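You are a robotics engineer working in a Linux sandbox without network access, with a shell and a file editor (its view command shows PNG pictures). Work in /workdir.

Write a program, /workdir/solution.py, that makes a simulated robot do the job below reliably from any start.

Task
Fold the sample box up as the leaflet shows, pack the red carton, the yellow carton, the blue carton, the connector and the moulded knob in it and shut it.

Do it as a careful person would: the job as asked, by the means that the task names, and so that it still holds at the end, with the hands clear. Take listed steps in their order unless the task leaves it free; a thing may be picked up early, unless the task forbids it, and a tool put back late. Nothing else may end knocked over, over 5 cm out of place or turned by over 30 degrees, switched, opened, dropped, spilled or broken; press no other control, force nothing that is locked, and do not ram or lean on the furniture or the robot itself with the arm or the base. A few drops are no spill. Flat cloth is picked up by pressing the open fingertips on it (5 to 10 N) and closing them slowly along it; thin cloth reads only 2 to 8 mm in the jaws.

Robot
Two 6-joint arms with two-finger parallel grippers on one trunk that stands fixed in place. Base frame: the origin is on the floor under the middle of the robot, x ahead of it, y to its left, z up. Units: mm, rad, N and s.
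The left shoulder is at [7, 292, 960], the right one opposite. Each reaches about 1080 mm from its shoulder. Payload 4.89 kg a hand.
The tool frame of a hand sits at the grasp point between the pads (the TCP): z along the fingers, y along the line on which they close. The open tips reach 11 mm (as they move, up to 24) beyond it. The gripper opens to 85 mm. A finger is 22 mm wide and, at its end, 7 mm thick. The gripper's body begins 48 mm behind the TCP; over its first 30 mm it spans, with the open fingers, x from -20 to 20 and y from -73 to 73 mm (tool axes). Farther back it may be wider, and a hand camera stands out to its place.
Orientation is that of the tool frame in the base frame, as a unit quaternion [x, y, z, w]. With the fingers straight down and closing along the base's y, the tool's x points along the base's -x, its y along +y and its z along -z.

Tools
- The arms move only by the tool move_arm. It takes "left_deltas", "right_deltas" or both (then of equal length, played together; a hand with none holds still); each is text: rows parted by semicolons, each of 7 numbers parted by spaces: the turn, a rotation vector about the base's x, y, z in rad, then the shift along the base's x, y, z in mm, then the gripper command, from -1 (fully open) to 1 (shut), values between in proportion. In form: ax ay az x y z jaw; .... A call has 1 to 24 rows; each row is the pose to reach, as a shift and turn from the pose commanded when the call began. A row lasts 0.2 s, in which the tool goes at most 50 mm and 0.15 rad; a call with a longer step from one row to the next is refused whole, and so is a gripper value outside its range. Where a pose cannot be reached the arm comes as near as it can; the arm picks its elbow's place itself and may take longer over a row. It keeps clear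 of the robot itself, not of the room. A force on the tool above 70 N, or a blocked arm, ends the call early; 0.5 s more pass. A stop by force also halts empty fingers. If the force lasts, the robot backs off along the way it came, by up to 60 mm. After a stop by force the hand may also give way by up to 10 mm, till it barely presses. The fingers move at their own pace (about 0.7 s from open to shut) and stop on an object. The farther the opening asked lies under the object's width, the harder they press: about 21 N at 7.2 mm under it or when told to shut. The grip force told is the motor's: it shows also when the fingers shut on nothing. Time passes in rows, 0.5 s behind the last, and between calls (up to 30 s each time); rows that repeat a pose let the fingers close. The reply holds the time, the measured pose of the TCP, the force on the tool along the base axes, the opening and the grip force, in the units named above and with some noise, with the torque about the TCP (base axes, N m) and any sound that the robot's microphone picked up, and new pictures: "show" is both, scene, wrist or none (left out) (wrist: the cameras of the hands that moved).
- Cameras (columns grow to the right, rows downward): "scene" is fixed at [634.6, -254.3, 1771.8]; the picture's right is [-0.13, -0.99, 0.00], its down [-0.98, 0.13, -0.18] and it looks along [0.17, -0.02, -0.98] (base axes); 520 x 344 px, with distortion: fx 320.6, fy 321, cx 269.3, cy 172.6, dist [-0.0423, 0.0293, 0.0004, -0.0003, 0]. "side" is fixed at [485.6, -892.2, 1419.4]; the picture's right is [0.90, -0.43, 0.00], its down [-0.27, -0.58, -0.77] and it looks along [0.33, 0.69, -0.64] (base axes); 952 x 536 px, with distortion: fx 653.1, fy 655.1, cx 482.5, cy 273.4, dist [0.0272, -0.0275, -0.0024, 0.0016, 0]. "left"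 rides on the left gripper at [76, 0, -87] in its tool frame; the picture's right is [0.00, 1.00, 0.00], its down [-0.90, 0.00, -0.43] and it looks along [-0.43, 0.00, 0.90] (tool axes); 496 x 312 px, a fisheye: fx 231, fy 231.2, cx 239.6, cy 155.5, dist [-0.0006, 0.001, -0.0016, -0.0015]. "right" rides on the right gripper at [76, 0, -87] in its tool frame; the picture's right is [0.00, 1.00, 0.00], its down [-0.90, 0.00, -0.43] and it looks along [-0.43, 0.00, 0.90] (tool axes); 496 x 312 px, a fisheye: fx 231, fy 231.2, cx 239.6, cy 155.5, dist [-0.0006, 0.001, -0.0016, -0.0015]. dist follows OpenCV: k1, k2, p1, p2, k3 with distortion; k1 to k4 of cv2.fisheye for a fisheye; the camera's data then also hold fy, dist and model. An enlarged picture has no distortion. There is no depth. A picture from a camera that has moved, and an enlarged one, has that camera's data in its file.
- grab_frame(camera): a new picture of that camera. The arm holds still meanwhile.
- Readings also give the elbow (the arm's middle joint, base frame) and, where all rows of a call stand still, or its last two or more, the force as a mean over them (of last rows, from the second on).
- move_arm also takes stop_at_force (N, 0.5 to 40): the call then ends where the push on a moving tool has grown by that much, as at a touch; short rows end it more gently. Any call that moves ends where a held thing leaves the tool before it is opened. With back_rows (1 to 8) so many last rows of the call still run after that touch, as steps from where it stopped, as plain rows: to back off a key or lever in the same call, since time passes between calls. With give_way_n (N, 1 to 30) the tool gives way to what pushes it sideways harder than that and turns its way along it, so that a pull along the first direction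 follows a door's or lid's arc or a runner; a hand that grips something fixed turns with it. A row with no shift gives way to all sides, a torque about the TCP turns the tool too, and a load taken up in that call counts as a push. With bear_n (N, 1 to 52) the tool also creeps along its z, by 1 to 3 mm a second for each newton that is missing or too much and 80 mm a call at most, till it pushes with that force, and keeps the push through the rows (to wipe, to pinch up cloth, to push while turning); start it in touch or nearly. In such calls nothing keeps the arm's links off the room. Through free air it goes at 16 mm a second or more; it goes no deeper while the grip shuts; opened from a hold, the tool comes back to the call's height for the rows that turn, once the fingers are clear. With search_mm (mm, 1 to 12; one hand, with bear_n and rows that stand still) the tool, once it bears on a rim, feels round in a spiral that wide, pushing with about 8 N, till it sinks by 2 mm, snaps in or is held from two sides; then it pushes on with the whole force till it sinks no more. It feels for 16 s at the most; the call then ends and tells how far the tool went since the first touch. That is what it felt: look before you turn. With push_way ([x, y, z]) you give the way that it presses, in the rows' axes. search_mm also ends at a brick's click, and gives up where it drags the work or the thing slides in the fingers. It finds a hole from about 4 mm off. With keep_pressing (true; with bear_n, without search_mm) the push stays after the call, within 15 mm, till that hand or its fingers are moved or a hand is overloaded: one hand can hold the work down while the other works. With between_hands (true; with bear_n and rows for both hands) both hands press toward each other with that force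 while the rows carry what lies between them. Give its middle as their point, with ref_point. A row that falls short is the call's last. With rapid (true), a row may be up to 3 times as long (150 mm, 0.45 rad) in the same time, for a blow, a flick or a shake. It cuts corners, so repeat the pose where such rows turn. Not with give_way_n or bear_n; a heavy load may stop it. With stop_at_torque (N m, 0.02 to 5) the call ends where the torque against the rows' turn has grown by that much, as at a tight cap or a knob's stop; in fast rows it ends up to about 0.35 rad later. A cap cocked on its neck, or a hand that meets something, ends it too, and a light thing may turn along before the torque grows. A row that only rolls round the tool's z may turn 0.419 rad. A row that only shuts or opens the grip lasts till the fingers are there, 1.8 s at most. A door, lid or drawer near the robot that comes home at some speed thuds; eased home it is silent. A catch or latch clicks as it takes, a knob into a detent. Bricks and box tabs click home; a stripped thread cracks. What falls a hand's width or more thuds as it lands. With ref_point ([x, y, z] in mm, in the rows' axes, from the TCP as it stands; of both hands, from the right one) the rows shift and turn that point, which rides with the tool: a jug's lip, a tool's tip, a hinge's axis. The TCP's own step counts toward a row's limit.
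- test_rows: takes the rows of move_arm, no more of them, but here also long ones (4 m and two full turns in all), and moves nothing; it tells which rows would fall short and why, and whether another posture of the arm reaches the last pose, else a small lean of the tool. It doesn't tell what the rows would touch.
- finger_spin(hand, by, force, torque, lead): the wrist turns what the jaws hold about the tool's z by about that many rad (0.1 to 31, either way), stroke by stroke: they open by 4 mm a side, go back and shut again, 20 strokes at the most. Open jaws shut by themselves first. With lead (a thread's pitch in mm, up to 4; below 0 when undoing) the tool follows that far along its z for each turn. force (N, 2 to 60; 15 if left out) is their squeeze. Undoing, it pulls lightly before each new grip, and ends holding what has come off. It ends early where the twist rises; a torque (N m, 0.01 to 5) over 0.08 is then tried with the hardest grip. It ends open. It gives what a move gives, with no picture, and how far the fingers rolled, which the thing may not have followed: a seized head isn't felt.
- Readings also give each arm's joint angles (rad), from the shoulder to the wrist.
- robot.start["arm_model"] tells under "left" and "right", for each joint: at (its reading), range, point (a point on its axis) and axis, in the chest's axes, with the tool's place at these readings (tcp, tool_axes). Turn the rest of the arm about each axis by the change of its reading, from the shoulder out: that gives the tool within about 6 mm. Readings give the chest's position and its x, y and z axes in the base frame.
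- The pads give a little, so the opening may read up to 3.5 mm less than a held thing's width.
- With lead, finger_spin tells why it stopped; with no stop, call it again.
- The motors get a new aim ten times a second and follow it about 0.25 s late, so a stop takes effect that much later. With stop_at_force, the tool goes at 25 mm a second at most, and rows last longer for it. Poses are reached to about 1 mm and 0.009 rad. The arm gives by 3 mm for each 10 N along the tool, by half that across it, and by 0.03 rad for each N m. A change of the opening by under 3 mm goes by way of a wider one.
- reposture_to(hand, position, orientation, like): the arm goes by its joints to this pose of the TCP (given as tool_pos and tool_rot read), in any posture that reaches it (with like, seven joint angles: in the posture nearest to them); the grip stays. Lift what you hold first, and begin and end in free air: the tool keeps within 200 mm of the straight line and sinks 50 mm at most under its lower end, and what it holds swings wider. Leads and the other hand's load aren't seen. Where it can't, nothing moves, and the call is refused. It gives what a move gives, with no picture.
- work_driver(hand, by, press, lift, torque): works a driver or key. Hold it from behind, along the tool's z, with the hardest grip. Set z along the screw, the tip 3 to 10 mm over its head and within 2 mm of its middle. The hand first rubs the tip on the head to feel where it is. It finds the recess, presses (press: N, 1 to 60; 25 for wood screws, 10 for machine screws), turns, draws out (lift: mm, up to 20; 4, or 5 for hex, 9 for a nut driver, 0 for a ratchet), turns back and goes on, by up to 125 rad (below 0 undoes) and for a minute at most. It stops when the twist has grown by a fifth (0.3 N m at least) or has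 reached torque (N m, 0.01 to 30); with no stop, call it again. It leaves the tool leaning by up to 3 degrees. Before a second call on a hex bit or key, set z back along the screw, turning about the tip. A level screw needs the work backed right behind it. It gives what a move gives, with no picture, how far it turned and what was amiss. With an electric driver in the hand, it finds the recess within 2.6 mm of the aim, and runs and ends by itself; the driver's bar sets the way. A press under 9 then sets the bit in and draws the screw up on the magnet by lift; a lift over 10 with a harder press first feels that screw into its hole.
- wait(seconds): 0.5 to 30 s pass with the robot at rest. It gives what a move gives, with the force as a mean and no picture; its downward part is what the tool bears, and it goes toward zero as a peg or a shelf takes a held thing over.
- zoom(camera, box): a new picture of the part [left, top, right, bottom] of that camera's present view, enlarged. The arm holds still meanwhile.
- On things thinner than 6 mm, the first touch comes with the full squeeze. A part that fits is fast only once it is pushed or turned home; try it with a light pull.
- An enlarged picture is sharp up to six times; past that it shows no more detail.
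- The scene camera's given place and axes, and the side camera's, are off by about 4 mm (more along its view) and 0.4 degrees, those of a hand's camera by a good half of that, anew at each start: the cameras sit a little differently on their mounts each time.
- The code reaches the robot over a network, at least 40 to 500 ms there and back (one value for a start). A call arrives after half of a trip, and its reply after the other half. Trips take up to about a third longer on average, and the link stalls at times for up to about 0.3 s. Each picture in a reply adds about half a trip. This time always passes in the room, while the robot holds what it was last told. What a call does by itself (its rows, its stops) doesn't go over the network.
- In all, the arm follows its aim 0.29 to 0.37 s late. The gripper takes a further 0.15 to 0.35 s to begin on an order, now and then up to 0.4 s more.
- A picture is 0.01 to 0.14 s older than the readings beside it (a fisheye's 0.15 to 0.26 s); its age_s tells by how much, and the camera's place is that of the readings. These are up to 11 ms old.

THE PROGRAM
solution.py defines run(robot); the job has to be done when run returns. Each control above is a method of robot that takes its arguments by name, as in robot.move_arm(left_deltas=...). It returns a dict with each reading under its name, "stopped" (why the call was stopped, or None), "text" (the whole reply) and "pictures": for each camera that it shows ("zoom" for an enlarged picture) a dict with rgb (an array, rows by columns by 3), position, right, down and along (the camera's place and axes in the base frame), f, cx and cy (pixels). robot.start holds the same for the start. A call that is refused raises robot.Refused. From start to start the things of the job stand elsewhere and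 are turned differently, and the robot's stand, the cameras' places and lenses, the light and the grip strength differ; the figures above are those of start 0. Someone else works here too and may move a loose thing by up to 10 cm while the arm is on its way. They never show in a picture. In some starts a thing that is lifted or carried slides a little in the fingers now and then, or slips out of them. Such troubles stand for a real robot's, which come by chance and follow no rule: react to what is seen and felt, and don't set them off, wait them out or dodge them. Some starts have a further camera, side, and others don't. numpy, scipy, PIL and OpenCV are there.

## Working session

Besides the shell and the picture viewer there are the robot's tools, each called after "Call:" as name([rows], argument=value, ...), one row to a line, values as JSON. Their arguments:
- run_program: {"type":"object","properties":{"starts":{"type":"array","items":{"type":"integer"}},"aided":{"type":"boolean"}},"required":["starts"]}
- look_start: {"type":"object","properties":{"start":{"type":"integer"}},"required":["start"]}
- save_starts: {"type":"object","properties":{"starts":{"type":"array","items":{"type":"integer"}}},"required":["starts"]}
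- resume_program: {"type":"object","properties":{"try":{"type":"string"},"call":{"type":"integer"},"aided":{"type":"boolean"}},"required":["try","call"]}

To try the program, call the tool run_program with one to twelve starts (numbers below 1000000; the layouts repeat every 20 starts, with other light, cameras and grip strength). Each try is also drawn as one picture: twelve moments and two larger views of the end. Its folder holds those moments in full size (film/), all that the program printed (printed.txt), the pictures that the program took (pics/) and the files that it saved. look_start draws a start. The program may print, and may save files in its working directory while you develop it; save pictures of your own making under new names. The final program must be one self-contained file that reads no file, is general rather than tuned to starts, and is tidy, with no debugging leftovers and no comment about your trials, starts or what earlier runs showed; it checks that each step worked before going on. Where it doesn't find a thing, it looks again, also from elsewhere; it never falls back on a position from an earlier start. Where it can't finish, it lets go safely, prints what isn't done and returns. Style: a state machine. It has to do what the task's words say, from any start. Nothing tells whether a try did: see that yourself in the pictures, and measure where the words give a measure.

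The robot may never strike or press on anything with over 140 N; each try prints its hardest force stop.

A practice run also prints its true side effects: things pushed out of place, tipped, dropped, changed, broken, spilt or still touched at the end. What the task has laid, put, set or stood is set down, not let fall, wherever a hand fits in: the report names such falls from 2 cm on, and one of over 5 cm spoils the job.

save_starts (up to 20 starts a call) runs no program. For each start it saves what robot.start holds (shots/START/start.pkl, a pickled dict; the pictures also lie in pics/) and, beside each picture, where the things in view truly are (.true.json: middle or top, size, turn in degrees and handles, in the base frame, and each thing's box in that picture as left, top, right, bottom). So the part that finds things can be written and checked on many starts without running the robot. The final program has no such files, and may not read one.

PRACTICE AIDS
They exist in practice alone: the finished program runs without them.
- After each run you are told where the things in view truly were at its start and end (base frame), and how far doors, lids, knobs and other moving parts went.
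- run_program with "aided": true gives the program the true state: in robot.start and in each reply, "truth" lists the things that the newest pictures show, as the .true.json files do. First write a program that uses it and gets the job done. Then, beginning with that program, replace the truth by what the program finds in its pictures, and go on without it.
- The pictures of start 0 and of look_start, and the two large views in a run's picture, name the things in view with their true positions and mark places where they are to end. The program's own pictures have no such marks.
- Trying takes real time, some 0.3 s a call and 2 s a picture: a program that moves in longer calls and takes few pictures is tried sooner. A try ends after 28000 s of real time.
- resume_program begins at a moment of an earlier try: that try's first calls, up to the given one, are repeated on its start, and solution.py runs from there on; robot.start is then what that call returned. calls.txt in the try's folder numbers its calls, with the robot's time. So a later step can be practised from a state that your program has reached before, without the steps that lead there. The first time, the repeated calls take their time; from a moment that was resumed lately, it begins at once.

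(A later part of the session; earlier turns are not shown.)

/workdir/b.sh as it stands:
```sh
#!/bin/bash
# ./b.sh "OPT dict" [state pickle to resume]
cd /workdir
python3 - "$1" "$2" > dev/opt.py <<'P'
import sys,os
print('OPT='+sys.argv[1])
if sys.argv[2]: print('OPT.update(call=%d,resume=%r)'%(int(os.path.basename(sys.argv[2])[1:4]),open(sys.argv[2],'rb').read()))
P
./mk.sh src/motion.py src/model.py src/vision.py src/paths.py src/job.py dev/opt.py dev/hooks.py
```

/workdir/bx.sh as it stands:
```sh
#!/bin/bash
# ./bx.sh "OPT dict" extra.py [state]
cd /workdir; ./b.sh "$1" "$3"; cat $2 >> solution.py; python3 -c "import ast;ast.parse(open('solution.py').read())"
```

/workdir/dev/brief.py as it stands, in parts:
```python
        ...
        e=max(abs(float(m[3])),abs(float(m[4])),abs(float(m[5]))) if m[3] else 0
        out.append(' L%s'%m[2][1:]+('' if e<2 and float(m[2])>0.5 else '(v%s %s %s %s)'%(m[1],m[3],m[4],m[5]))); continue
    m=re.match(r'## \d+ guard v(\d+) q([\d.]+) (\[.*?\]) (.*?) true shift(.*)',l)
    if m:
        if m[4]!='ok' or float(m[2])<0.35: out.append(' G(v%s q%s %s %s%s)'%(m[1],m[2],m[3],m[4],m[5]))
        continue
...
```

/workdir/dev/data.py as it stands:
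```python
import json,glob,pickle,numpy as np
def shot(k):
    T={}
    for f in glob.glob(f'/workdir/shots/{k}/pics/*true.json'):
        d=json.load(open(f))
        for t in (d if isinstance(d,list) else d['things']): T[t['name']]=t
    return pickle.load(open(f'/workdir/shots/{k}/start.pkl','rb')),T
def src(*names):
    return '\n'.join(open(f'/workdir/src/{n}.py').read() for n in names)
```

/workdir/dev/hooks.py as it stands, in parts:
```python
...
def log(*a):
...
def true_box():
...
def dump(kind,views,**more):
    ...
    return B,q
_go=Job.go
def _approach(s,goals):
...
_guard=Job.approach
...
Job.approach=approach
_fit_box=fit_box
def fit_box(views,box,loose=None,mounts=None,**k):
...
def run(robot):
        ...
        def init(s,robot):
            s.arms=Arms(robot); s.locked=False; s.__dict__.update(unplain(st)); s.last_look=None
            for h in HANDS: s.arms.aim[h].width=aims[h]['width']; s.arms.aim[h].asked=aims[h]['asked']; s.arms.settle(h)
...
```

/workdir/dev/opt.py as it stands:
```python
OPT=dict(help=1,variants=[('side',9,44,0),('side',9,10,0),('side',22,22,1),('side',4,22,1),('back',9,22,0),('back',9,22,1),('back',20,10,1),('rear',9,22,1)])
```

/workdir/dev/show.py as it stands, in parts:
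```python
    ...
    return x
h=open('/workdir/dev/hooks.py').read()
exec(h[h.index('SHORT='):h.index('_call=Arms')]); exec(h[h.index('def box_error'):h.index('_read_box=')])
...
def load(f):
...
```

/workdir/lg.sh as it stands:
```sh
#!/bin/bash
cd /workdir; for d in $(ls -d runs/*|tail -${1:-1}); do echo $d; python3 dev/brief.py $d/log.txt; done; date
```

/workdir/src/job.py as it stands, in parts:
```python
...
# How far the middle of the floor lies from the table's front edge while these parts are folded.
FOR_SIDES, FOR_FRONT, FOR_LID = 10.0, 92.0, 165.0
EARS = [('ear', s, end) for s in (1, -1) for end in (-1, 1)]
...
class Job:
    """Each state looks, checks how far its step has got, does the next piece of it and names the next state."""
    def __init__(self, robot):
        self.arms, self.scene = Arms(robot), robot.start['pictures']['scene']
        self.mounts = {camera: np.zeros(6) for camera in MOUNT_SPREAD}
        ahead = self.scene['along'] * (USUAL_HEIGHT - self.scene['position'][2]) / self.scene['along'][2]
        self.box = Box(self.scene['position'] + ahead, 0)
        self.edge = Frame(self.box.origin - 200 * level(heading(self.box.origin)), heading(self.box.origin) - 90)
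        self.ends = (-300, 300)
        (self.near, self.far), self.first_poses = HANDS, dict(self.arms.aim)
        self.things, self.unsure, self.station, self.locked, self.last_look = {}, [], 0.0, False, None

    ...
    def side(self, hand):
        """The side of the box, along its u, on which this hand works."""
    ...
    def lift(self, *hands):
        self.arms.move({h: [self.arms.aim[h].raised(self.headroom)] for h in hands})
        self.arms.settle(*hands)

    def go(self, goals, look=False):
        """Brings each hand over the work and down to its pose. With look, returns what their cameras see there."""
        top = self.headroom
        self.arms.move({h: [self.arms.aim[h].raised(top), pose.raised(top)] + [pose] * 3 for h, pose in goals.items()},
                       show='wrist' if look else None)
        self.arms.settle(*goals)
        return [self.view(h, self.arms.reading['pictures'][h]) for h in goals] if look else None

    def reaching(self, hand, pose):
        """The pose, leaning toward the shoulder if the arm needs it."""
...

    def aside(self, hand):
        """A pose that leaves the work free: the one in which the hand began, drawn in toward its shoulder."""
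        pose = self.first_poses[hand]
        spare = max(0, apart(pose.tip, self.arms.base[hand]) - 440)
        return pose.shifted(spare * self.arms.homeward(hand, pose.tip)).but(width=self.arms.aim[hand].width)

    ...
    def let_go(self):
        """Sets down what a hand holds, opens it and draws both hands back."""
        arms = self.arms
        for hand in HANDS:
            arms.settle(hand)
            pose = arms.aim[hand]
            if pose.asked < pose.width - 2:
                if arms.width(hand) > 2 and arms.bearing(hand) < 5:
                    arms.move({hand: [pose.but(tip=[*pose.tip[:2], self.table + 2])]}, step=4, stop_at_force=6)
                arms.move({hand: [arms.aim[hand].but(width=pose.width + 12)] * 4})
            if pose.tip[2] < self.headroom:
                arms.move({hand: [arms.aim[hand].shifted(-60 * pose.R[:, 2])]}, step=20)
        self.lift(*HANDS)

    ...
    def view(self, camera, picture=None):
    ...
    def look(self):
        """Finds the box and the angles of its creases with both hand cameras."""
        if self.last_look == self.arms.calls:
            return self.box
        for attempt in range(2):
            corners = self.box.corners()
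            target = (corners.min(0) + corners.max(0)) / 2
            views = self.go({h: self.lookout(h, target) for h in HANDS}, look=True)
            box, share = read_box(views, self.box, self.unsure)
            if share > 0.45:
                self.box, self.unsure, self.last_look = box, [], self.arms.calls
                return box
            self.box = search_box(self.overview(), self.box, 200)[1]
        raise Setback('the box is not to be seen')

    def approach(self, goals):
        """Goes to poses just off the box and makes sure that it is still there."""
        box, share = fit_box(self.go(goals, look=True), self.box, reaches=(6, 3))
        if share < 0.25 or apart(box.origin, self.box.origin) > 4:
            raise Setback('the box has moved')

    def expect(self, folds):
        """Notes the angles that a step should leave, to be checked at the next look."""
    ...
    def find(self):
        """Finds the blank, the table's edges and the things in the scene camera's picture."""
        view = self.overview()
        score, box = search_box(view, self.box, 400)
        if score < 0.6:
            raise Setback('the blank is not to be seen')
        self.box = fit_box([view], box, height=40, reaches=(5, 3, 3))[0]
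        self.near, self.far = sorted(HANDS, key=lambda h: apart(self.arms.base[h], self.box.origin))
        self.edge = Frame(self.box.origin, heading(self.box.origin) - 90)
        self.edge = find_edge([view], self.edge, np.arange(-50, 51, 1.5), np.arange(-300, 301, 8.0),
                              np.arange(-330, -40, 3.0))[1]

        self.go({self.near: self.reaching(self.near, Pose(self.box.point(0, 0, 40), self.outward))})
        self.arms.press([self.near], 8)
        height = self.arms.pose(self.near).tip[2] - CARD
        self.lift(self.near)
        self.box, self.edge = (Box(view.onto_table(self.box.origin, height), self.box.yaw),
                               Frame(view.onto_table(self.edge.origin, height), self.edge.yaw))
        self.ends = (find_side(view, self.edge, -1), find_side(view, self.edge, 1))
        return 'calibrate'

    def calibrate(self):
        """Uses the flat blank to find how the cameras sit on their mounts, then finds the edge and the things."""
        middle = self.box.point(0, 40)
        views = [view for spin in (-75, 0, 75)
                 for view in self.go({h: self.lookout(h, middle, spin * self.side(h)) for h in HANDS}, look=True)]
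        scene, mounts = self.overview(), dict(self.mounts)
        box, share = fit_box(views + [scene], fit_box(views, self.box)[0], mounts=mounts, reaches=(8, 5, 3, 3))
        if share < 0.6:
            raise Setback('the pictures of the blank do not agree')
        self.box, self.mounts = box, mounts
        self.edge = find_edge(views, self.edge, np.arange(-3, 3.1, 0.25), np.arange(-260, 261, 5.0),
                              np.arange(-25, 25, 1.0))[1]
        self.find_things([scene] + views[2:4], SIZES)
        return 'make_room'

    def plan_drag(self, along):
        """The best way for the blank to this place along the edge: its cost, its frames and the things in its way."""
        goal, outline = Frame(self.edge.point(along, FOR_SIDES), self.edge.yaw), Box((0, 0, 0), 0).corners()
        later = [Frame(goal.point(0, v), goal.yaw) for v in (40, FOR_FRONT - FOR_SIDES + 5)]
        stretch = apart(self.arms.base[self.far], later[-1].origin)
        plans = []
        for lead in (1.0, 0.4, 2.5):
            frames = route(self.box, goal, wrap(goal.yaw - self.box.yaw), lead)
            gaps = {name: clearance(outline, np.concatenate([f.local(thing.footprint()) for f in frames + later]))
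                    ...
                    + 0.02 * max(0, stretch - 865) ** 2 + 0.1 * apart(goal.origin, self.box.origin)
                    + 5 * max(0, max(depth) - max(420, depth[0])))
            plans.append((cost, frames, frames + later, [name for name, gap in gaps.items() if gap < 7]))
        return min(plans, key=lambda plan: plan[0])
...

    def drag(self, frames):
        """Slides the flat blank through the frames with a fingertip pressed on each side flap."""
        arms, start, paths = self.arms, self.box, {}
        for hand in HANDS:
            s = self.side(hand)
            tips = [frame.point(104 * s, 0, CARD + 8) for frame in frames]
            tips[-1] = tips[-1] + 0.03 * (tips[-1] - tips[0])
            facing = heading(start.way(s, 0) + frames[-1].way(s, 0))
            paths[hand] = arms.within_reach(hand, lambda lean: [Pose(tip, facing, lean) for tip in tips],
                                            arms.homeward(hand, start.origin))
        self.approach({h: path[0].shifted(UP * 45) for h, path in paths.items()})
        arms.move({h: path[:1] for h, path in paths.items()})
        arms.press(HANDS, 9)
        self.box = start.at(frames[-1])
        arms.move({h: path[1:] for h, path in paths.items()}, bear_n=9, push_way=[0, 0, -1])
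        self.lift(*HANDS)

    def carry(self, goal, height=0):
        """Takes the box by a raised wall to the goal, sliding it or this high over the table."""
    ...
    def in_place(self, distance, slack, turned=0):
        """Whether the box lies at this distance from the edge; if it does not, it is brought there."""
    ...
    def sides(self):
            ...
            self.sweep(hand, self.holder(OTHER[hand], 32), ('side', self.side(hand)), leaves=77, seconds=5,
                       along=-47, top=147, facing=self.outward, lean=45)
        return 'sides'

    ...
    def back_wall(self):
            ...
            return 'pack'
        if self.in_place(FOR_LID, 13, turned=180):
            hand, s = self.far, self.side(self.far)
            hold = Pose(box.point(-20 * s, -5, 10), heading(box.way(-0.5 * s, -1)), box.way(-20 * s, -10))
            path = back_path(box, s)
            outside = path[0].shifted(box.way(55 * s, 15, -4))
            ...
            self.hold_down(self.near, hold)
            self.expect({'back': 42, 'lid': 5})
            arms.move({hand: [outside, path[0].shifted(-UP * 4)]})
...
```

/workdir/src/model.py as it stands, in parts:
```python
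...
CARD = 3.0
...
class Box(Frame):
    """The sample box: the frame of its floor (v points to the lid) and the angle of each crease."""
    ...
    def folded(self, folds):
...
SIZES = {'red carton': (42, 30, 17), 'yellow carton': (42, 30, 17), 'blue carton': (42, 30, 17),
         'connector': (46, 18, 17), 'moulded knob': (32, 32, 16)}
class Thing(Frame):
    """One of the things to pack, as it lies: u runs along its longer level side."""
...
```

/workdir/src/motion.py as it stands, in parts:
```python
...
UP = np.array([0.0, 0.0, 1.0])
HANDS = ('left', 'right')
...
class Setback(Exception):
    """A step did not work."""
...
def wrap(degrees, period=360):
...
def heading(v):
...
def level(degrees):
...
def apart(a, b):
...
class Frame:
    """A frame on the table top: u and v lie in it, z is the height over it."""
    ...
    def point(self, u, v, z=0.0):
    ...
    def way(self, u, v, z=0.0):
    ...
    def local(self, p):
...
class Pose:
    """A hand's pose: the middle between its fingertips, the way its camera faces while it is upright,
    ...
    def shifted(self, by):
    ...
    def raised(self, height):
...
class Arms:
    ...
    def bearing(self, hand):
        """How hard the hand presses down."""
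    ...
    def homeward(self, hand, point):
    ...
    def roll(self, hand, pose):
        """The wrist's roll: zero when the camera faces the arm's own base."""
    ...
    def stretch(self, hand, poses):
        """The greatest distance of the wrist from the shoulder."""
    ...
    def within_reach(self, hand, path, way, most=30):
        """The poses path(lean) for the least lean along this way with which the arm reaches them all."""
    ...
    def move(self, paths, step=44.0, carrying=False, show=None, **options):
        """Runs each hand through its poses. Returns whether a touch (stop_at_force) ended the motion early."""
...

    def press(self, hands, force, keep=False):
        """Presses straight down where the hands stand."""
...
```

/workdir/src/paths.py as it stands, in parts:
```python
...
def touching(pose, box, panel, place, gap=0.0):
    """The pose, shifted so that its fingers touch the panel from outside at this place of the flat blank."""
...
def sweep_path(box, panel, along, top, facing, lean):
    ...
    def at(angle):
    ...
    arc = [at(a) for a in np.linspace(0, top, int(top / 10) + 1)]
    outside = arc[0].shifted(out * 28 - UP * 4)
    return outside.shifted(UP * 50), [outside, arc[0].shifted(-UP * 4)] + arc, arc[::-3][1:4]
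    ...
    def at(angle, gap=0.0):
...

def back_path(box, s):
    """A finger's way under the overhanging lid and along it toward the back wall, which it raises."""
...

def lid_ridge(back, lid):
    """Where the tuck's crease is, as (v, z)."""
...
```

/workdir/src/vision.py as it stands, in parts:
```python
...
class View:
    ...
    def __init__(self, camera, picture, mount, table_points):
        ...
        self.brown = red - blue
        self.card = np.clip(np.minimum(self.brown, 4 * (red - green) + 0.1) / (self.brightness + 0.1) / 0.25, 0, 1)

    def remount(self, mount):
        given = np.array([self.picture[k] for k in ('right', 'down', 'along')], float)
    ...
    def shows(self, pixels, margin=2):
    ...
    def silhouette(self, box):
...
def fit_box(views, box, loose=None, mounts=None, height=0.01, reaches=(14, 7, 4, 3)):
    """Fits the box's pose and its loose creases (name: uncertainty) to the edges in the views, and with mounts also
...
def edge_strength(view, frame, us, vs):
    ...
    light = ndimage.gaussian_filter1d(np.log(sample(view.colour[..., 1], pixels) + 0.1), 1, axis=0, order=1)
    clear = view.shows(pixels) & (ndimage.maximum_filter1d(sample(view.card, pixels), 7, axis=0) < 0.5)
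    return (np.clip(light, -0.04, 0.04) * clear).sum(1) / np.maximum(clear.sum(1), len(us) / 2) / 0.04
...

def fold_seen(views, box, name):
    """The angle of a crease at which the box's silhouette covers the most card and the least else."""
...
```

View /workdir/pics/a.png

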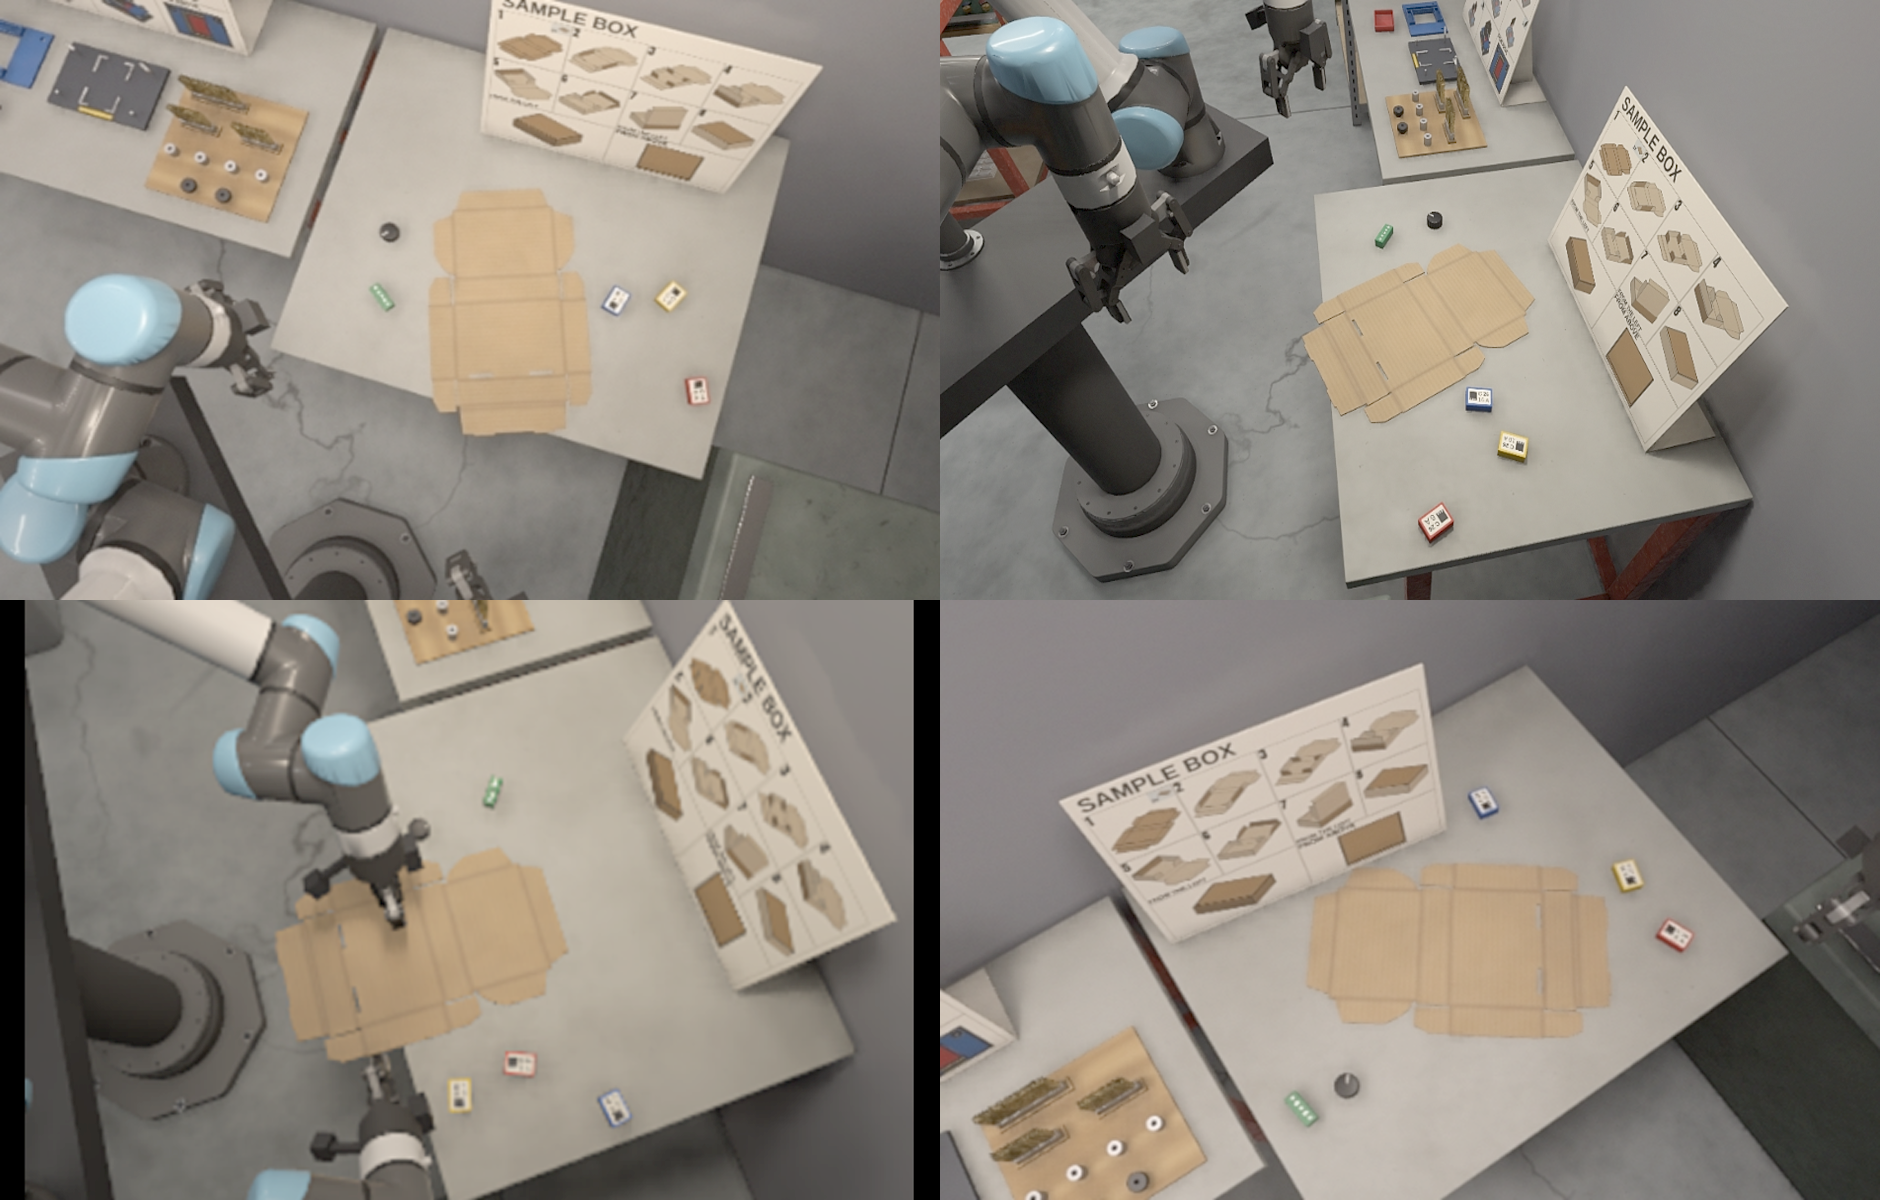

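```bash
cd /workdir
python3 - <<'E'
import re
p='/workdir/src/vision.py'; s=open(p).read()
s=s.replace("""        self.card = np.clip(np.minimum(self.brown, 4 * (red - green) + 0.1) / (self.brightness + 0.1) / 0.25, 0, 1)
""","""        self.card = np.clip(np.minimum(self.brown, 4 * (red - green) + 0.1) / (self.brightness + 0.1) / 0.25, 0, 1)
        self.evidence = (2 * self.card - 1) * (self.brightness > 0.25)
""")
s=s.replace("""    clear = view.shows(pixels) & (""","""    clear = ndimage.minimum_filter1d(view.shows(pixels), 9, axis=0) & (""")
a=s.index("def fold_seen")
s=s[:a]+'''def cover(views, box):
    """The pixels of card within the box's silhouettes, less those of anything else that is not dark."""
    return sum(float((view.silhouette(box) * view.evidence).sum()) for view in views)


def nudged(box, step):
    """The box, shifted by about this much in each direction and turned either way."""
    turned = [box.yaw + sign * step / 2.5 for sign in (1, -1)]
    return ([box.at(Frame(box.origin + step * level(box.yaw + way), box.yaw)) for way in range(0, 360, 45)]
            + [box.at(Frame(box.point(0, 40) - 40 * level(yaw + 90), yaw)) for yaw in turned])


def slide_box(views, box):
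    """Slides the box to where its silhouettes cover the most card."""
    for step in (24, 12, 6):
        for _ in range(8):
            best = max([box] + nudged(box, step), key=lambda trial: cover(views, trial))
            if best is box:
                break
            box = best
    return box


def has_moved(views, box):
    return max(cover(views, trial) for trial in nudged(box, 12)) > cover(views, box) + 150


def fold_seen(views, box, name):
    """The angle of a crease at which the box's silhouettes cover the most card."""
    return max([box.folds[name], *np.arange(0, 121, 10.0)],
               key=lambda angle: cover(views, box.folded({name: angle})) - 1.5 * abs(angle - box.folds[name]))


def read_box(views, box, unsure):
    """The box as the views show it, given its likely pose and the creases whose angles are in doubt."""
    def refined(box):
        box = fit_box(views, box, reaches=(14, 7))[0]
        for name in unsure:
            box = box.folded({name: fold_seen(views, box, name)})
        loose = {name: 8 if name in unsure else 2 for name, angle in box.folds.items() if angle > 2}
        return fit_box(views, box, loose, reaches=(7, 4, 3))

    found = refined(box)
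    return found if found[1] > 0.45 else max(found, refined(slide_box(views, box)), key=lambda fit: fit[1])
'''
open(p,'w').write(s)
E
cat > dev/t_guard.py <<'E'
import sys,time; sys.path.insert(0,'/workdir/dev')
from show import *
from multiprocessing import Pool
def one(f):
    rng=np.random.default_rng(abs(hash(f))%1000)
    d,j,vs=load(f); B=j.box; T=true_box()
    gain=lambda b:max(cover(vs,t) for t in nudged(b,12))-cover(vs,b)
    out=[gain(B)]
    for r in (15,25,50,100): out.append(min(gain(B.at(Frame(B.origin+r*level(a),B.yaw))) for a in rng.uniform(0,90)+np.arange(4)*90))
    return f[-40:], '%.1f'%apart(T.origin,B.origin) if T else '', np.round(out).astype(int), int(cover(vs,B))
if __name__=='__main__':
    fs=sorted(f for p in sys.argv[1:] for f in glob.glob('/workdir/runs/%s/v*_guard.pkl'%p))
    with Pool() as P: R=P.map(one,fs)
    G=np.array([r[2] for r in R]); print(len(R),'unmoved pct',np.percentile(G[:,0],[50,90,97,100]),'moved pct',*[np.percentile(G[:,k],[0,5,20,50]) for k in (1,2,3,4)])
    for r in R:
        if r[2][0]>-50 or r[2][2:].min()<200: print(*r)
E
nproc; time python3 dev/t_guard.py '03[789]*'
```

```text
2
118 unmoved pct [-1300.  -312.   157.  3447.] moved pct [ 430.   617.1 1102.  3279. ] [ 627.   832.4 1892.4 4107.5] [ 637.  2112.4 3195.6 4264.5] [ 373.  1420.8 2928.4 4259. ]
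/workdir/runs/037_start8/v027_guard.pkl 24.1 [3447 1088  649  648 2387] 20994
/workdir/runs/037_start9/v045_guard.pkl 0.7 [ 131  930 5050 3771 3207] 46227
/workdir/runs/039_start0/v045_guard.pkl 0.8 [ 672 3438 1432 4635 3201] 45709
/workdir/runs/039_start0/v051_guard.pkl 2.0 [ -46  904 3922 2784 2884] 45244
/workdir/runs/039_start0/v057_guard.pkl 2.2 [ 184  527 2846 3289 3167] 44045
/workdir/runs/039_start19/v027_guard.pkl 0.0 [1930 1123  812 1286  433] -46838
real	0m49.706s
user	1m35.671s
sys	0m0.524s
```

```bash
cd /workdir && python3 dev/show.py 039_start0 45 43 38
```

```text
38 0.47586206896551725 err [-0.8  0.3] -0.6 z739.8 | seen Ls88 Rs89 LF89 RF89 LB80 RB80 fw88 wt89 iw89 | true Ls89 Rs89 LF90 RF90 LB80 RB78 fw89 wt86 iw93
```

View /workdir/pics/show.png

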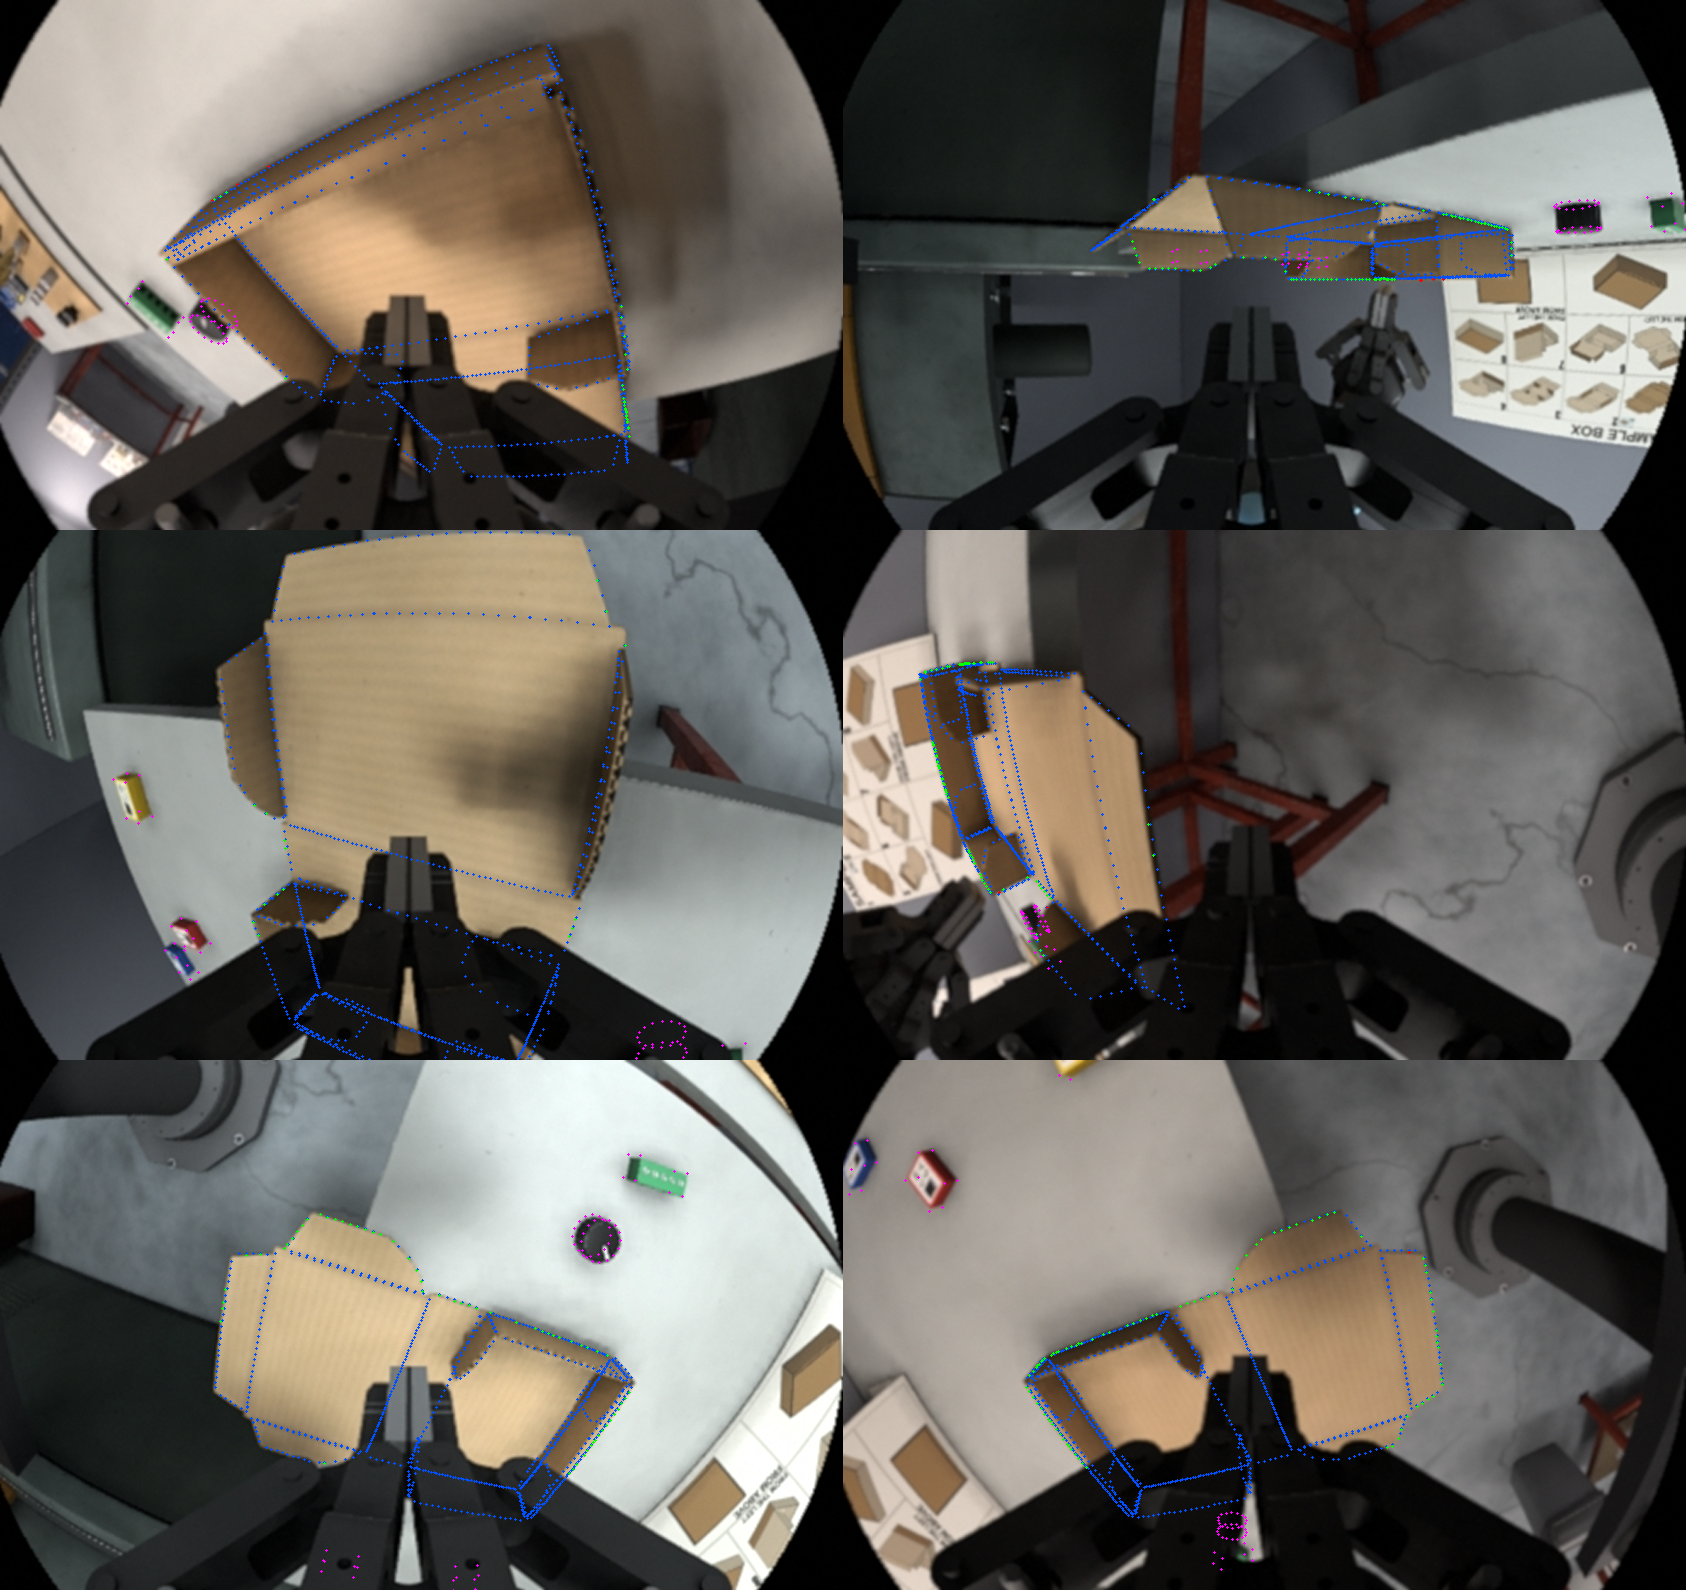

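```bash
cd /workdir && python3 - <<'E'
def edit(p,*pairs):
    p='/workdir/'+p; s=open(p).read()
    for a,b in pairs:
        assert s.count(a)==1,(p,s.count(a),a[:70]); s=s.replace(a,b)
    open(p,'w').write(s)
open('/workdir/dev/ed.py','w').write('''def edit(p,*pairs):
    p='/workdir/'+p; s=open(p).read()
    for a,b in pairs:
        assert s.count(a)==1,(p,s.count(a),a[:70]); s=s.replace(a,b)
    open(p,'w').write(s)
def between(p,a,b,new):
    p='/workdir/'+p; s=open(p).read(); assert s.count(a)==1,(s.count(a),a); i=s.index(a); j=s.index(b,i+len(a)) if b else len(s)
    open(p,'w').write(s[:i]+new+s[j:])
''')
exec(open('/workdir/dev/ed.py').read())
edit('src/vision.py',("cover(views, box) + 150","cover(views, box) + 300"))
between('src/motion.py',"    def press(self",None,'''    def press(self, hands, force, keep=False, depth=16):
        """Presses straight down where the hands stand, on something that is at most this far below."""
        lowest = {h: self.pose(h).tip[2] - depth for h in hands}
        for _ in range(5):
            self.move({h: [self.aim[h]] * 6 for h in hands}, bear_n=force, push_way=[0, 0, -1],
                      **({'keep_pressing': True} if keep else {}))
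            if any(self.pose(h).tip[2] < lowest[h] for h in hands):
                break
            if all(self.bearing(h) > 0.6 * force for h in hands):
                return
        raise Setback('nothing bears the hand where it presses')
''')
edit('src/paths.py',
 ("arc[0].shifted(out * 28 - UP * 4)","arc[0].shifted(out * 20 - UP * 4)"))
between('src/paths.py',"def back_path","def lid_ridge",'''def back_path(box, s, first):
    """A finger's way under the overhanging lid, first at this v, and up with it close to the back wall."""
    out = box.way(s * np.cos(np.radians(30)), np.sin(np.radians(30)))
    return [touching(Pose(box.origin, heading(out), out * np.interp(a, [40, 90], [62, 50])),
                     box.folded({'back': a}), 'lid', (60 * s, np.interp(a, [0, 22, 50, 90], [first, first, 120, 116])))
            for a in np.linspace(box.folds['back'], 93, 14)]


''')
edit('src/job.py',
 ("FOR_SIDES, FOR_FRONT, FOR_LID = 10.0, 92.0, 165.0","FOR_SIDES, FOR_FRONT, FOR_LID, FOR_BACK = 10.0, 92.0, 165.0, 112.0"),
 ("self.locked, self.last_look = {}, [], 0.0, False, None","self.locked = {}, [], 0.0, False\n        self.last_look, self.doubted = None, None"),
 ("""        self.arms.move({h: [self.arms.aim[h].raised(self.headroom)] for h in hands})
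""","""        self.arms.move({h: [self.above(h, self.arms.aim[h])] for h in hands})
"""),
 ("""        top = self.headroom
        self.arms.move({h: [self.arms.aim[h].raised(top), pose.raised(top)] + [pose] * 3 for h, pose in goals.items()},
                       show='wrist' if look else None)
""","""        self.arms.move({h: [self.above(h, self.arms.aim[h]), self.above(h, pose)] + [pose] * 3
                        for h, pose in goals.items()}, show='wrist' if look else None)
"""),
 ("""    def aside(self, hand):""","""    def above(self, hand, pose):
        return self.reaching(hand, pose.raised(self.headroom))

    def aside(self, hand):"""),
 ("""            if pose.tip[2] < self.headroom:
                arms.move({hand: [arms.aim[hand].shifted(-60 * pose.R[:, 2])]}, step=20)
""","""            if pose.tip[2] < self.table + 60:
                arms.move({hand: [arms.aim[hand].shifted(-45 * pose.R[:, 2])]}, step=20)
"""),
 ("if share > 0.45:","if share > 0.36:"),
 ("""        box, share = fit_box(self.go(goals, look=True), self.box, reaches=(6, 3))
        if share < 0.25 or apart(box.origin, self.box.origin) > 4:
            raise Setback('the box has moved')
""","""        views, doubted, self.doubted = self.go(goals, look=True), self.doubted, None
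        if has_moved(views, self.box) and not (doubted and apart(doubted.origin, self.box.origin) < 3):
            self.doubted = self.box
            raise Setback('the box seems to have moved')
"""),
 ("self.arms.press([self.near], 8)","self.arms.press([self.near], 8, depth=80)"),
 ("""        self.box, self.mounts = box, mounts
        self.edge = find_edge(views, self.edge, np.arange(-3, 3.1, 0.25), np.arange(-260, 261, 5.0),
                              np.arange(-25, 25, 1.0))[1]
""","""        self.box, self.mounts = box, mounts
        strength, self.edge = find_edge(views, self.edge, np.arange(-3, 3.1, 0.25), np.arange(-260, 261, 5.0),
                                        np.arange(-25, 25, 1.0))
        if strength < 0.2:
            return 'find'
"""),
 ("""            raise Setback('the pictures of the blank do not agree')
""","""            return 'find'
"""),
 ("""        plans = []
""","""        # The wrists, leaning out over the sides, need room toward the trunk and within the table's right end.
        cramped = max(0, 330 - min(goal.point(290 * s, -47)[0] for s in (1, -1))) + max(0, along + 340 - self.ends[1])
        plans = []
"""),
 ("""                    + 5 * max(0, max(depth) - max(420, depth[0])))""","""                    + 5 * max(0, max(depth) - max(420, depth[0])) + 15 * cramped)"""),
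 ("along=-47, top=147, facing=self.outward, lean=45)","along=-47, top=147, facing=self.outward, lean=32)"),
 ("""facing=self.outward,
                           lean=45)""","""facing=self.outward,
                           lean=34)"""),
 ("if self.in_place(FOR_LID, 13, turned=180):","if self.in_place(FOR_BACK, 12, turned=180):"),
 ("path = back_path(box, s)","path = back_path(box, s, max(126, self.edge.local(box.origin)[1] + 20))"),
 ("self.expect({'back': 42, 'lid': 5})","self.expect({'back': 42, 'lid': box.folds['lid'] + 3})"),
)
between('src/job.py',"    def drag(self","    def carry",'''    def drag(self, frames):
        """Slides the flat blank through the frames with a fingertip pressed on each back ear."""
        arms, start, paths = self.arms, self.box, {}
        # The fingertips go further than the blank is to go, as they slip on the card.
        first = start.point(0, 84)
        ahead = [Frame(first + 1.1 * (f.point(0, 84) - first), start.yaw + 1.2 * wrap(f.yaw - start.yaw)) for f in frames]
        for hand in HANDS:
            s = self.side(hand)
            path = lambda lean: [Pose(f.point(106 * s, 0, CARD + 8), heading(f.way(s, 0)), lean) for f in ahead]
            paths[hand] = arms.within_reach(hand, path, arms.homeward(hand, start.origin), 40)
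        self.approach({h: path[0].shifted(UP * 45) for h, path in paths.items()})
        arms.move({h: path[:1] for h, path in paths.items()})
        arms.press(HANDS, 20)
        self.box = start.at(frames[-1])
        arms.move({h: path[1:] for h, path in paths.items()}, step=10, bear_n=20, push_way=[0, 0, -1])
        self.lift(*HANDS)

''')
between('dev/hooks.py',"_go=Job.go","_fit_box=fit_box",'''_has_moved=has_moved
def has_moved(views,box):
    dump('guard',views); T=true_box(); g=max(cover(views,t) for t in nudged(box,12))-cover(views,box)
    r=_has_moved(views,box)
    log('##',COUNT[0],'guard v%d gain %.0f'%(SHOT[0],g),'MOVED' if r else 'ok','true shift',box.local(T.origin)[:2] if T else '')
    return r
_find_edge=find_edge
def find_edge(*a):
    q,E=_find_edge(*a); log('## edge q%.2f'%q,E.origin[:2],'%.1f'%E.yaw); return q,E
''')
edit('dev/brief.py',(r"""guard v(\d+) q([\d.]+) (\[.*?\]) (.*?) true shift(.*)""",r"""guard v(\d+) gain (\S+) (\w+) true shift(.*)"""),
 ("""if m[4]!='ok' or float(m[2])<0.35: out.append(' G(v%s q%s %s %s%s)'%(m[1],m[2],m[3],m[4],m[5]))""","""if m[3]!='ok' or float(m[2])>0: out.append(' G(v%s %s %s%s)'%(m[1],m[2],m[3],m[4]))"""),
 ("('' if e<2 and float(m[2])>0.5","('' if e<2.5 and float(m[2])>0.42"))
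edit('dev/hooks.py',("s.locked=False;","s.locked=False; s.doubted=None;"))
E
cat > dev/t_plan.py <<'E'
import sys,time; sys.path.insert(0,'/workdir/dev')
from show import *
EDGE={0:(590,-251),1:(593,-204),3:(591,-206),4:(585,-300),5:(589,-192),6:(585,-199),7:(598,-194),8:(591,-194),9:(638,-251),10:(637,-241),11:(589,-199),12:(594,-237),13:(593,-196),14:(589,-198),15:(590,-196),16:(600,-204),17:(591,-211),18:(598,-193),19:(594,-244),2:(559,274)}
class R: pass
def job(k):
    s,T=shot(k); r=R(); r.start=s; j=Job(r); b=T['sample box']
    j.box=Box([*b['centre'][:2],740],b['yaw']); j.edge=Frame([*EDGE[k],740],-45 if k==2 else -90); j.ends=(-354,354)
    j.near,j.far=sorted(HANDS,key=lambda h:apart(j.arms.base[h],j.box.origin))
    j.things={n:Thing(n,[*T[n]['centre'][:2],740],T[n]['yaw']) for n in SIZES}
    return j
if __name__=='__main__':
  for k in range(20):
    j=job(k); c,frames,swept,blocking=min(map(j.plan_drag,np.arange(-204,204,10.)),key=lambda p:p[0])
    leans=[]
    for hand in HANDS:
        s=j.side(hand); p=j.arms.within_reach(hand,lambda lean:[Pose(f.point(106*s,84,11),heading(f.way(s,0)),lean) for f in frames],j.arms.homeward(hand,j.box.origin),40)
        leans.append('%.0f/%.0f roll %.0f..%.0f'%(np.linalg.norm(p[0].lean),j.arms.stretch(hand,[p[0].shifted(UP*45)]),j.arms.roll(hand,p[0]),j.arms.roll(hand,p[-1])))
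    print(k,'cost %.0f'%c,frames[-1].origin[:2],'along %.0f'%j.edge.local(frames[-1].origin)[0],blocking,leans)
E
python3 dev/t_plan.py
```

```text
0 cost 20 [ 600. -197.] along -54 [] ['0/880 roll -8..-51', '0/823 roll 124..79']
1 cost 25 [ 603. -180.] along -24 [] ['0/878 roll -42..-52', '0/829 roll 93..78']
2 cost 255 [563.2 283.9] along -4 [] ['0/546 roll -32..-45', '40/920 roll 107..88']
3 cost 12 [ 601. -172.] along -34 [] ['10/907 roll -70..-52', '0/720 roll 67..77']
4 cost 30 [ 595. -216.] along -84 [] ['26/908 roll -71..-49', '0/770 roll 70..81']
5 cost 15 [ 599. -168.] along -24 [] ['0/854 roll -33..-52', '0/834 roll 102..77']
6 cost 18 [ 595. -175.] along -24 [] ['18/912 roll -79..-52', '0/753 roll 60..77']
7 cost 29 [ 608. -200.] along 6 [] ['4/910 roll -22..-51', '0/831 roll 114..80']
8 cost 23 [ 601. -170.] along -24 [] ['4/912 roll -61..-52', '0/777 roll 77..77']
9 cost 27 [ 648. -137.] along -114 [] ['24/909 roll -51..-56', '0/848 roll 91..75']
10 cost 147 [ 647. -147.] along -94 ['connector'] ['18/912 roll -36..-56', '0/877 roll 104..76']
11 cost 28 [ 599. -175.] along -24 [] ['12/909 roll -71..-52', '0/753 roll 67..77']
12 cost 24 [ 604. -183.] along -54 [] ['26/905 roll -66..-52', '0/797 roll 76..78']
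13 cost 28 [ 603. -192.] along -4 [] ['8/913 roll -46..-51', '0/786 roll 93..79']
14 cost 23 [ 599. -174.] along -24 [] ['0/899 roll -0..-52', '4/906 roll 132..77']
15 cost 163 [ 600. -202.] along 6 ['yellow carton'] ['36/904 roll -84..-50', '0/769 roll 58..80']
16 cost 36 [ 610. -210.] along 6 [] ['14/913 roll -64..-50', '0/798 roll 76..81']
17 cost 44 [ 601. -187.] along -24 [] ['14/910 roll -65..-51', '0/801 roll 74..79']
18 cost 15 [ 608. -169.] along -24 [] ['0/905 roll -48..-53', '0/825 roll 89..77']
19 cost 43 [ 604. -220.] along -24 [] ['24/905 roll -82..-50', '0/736 roll 58..81']
```

```bash
cd /workdir && ./b.sh "dict(help=1,setbacks=4)"
```

```text
(no output)
```

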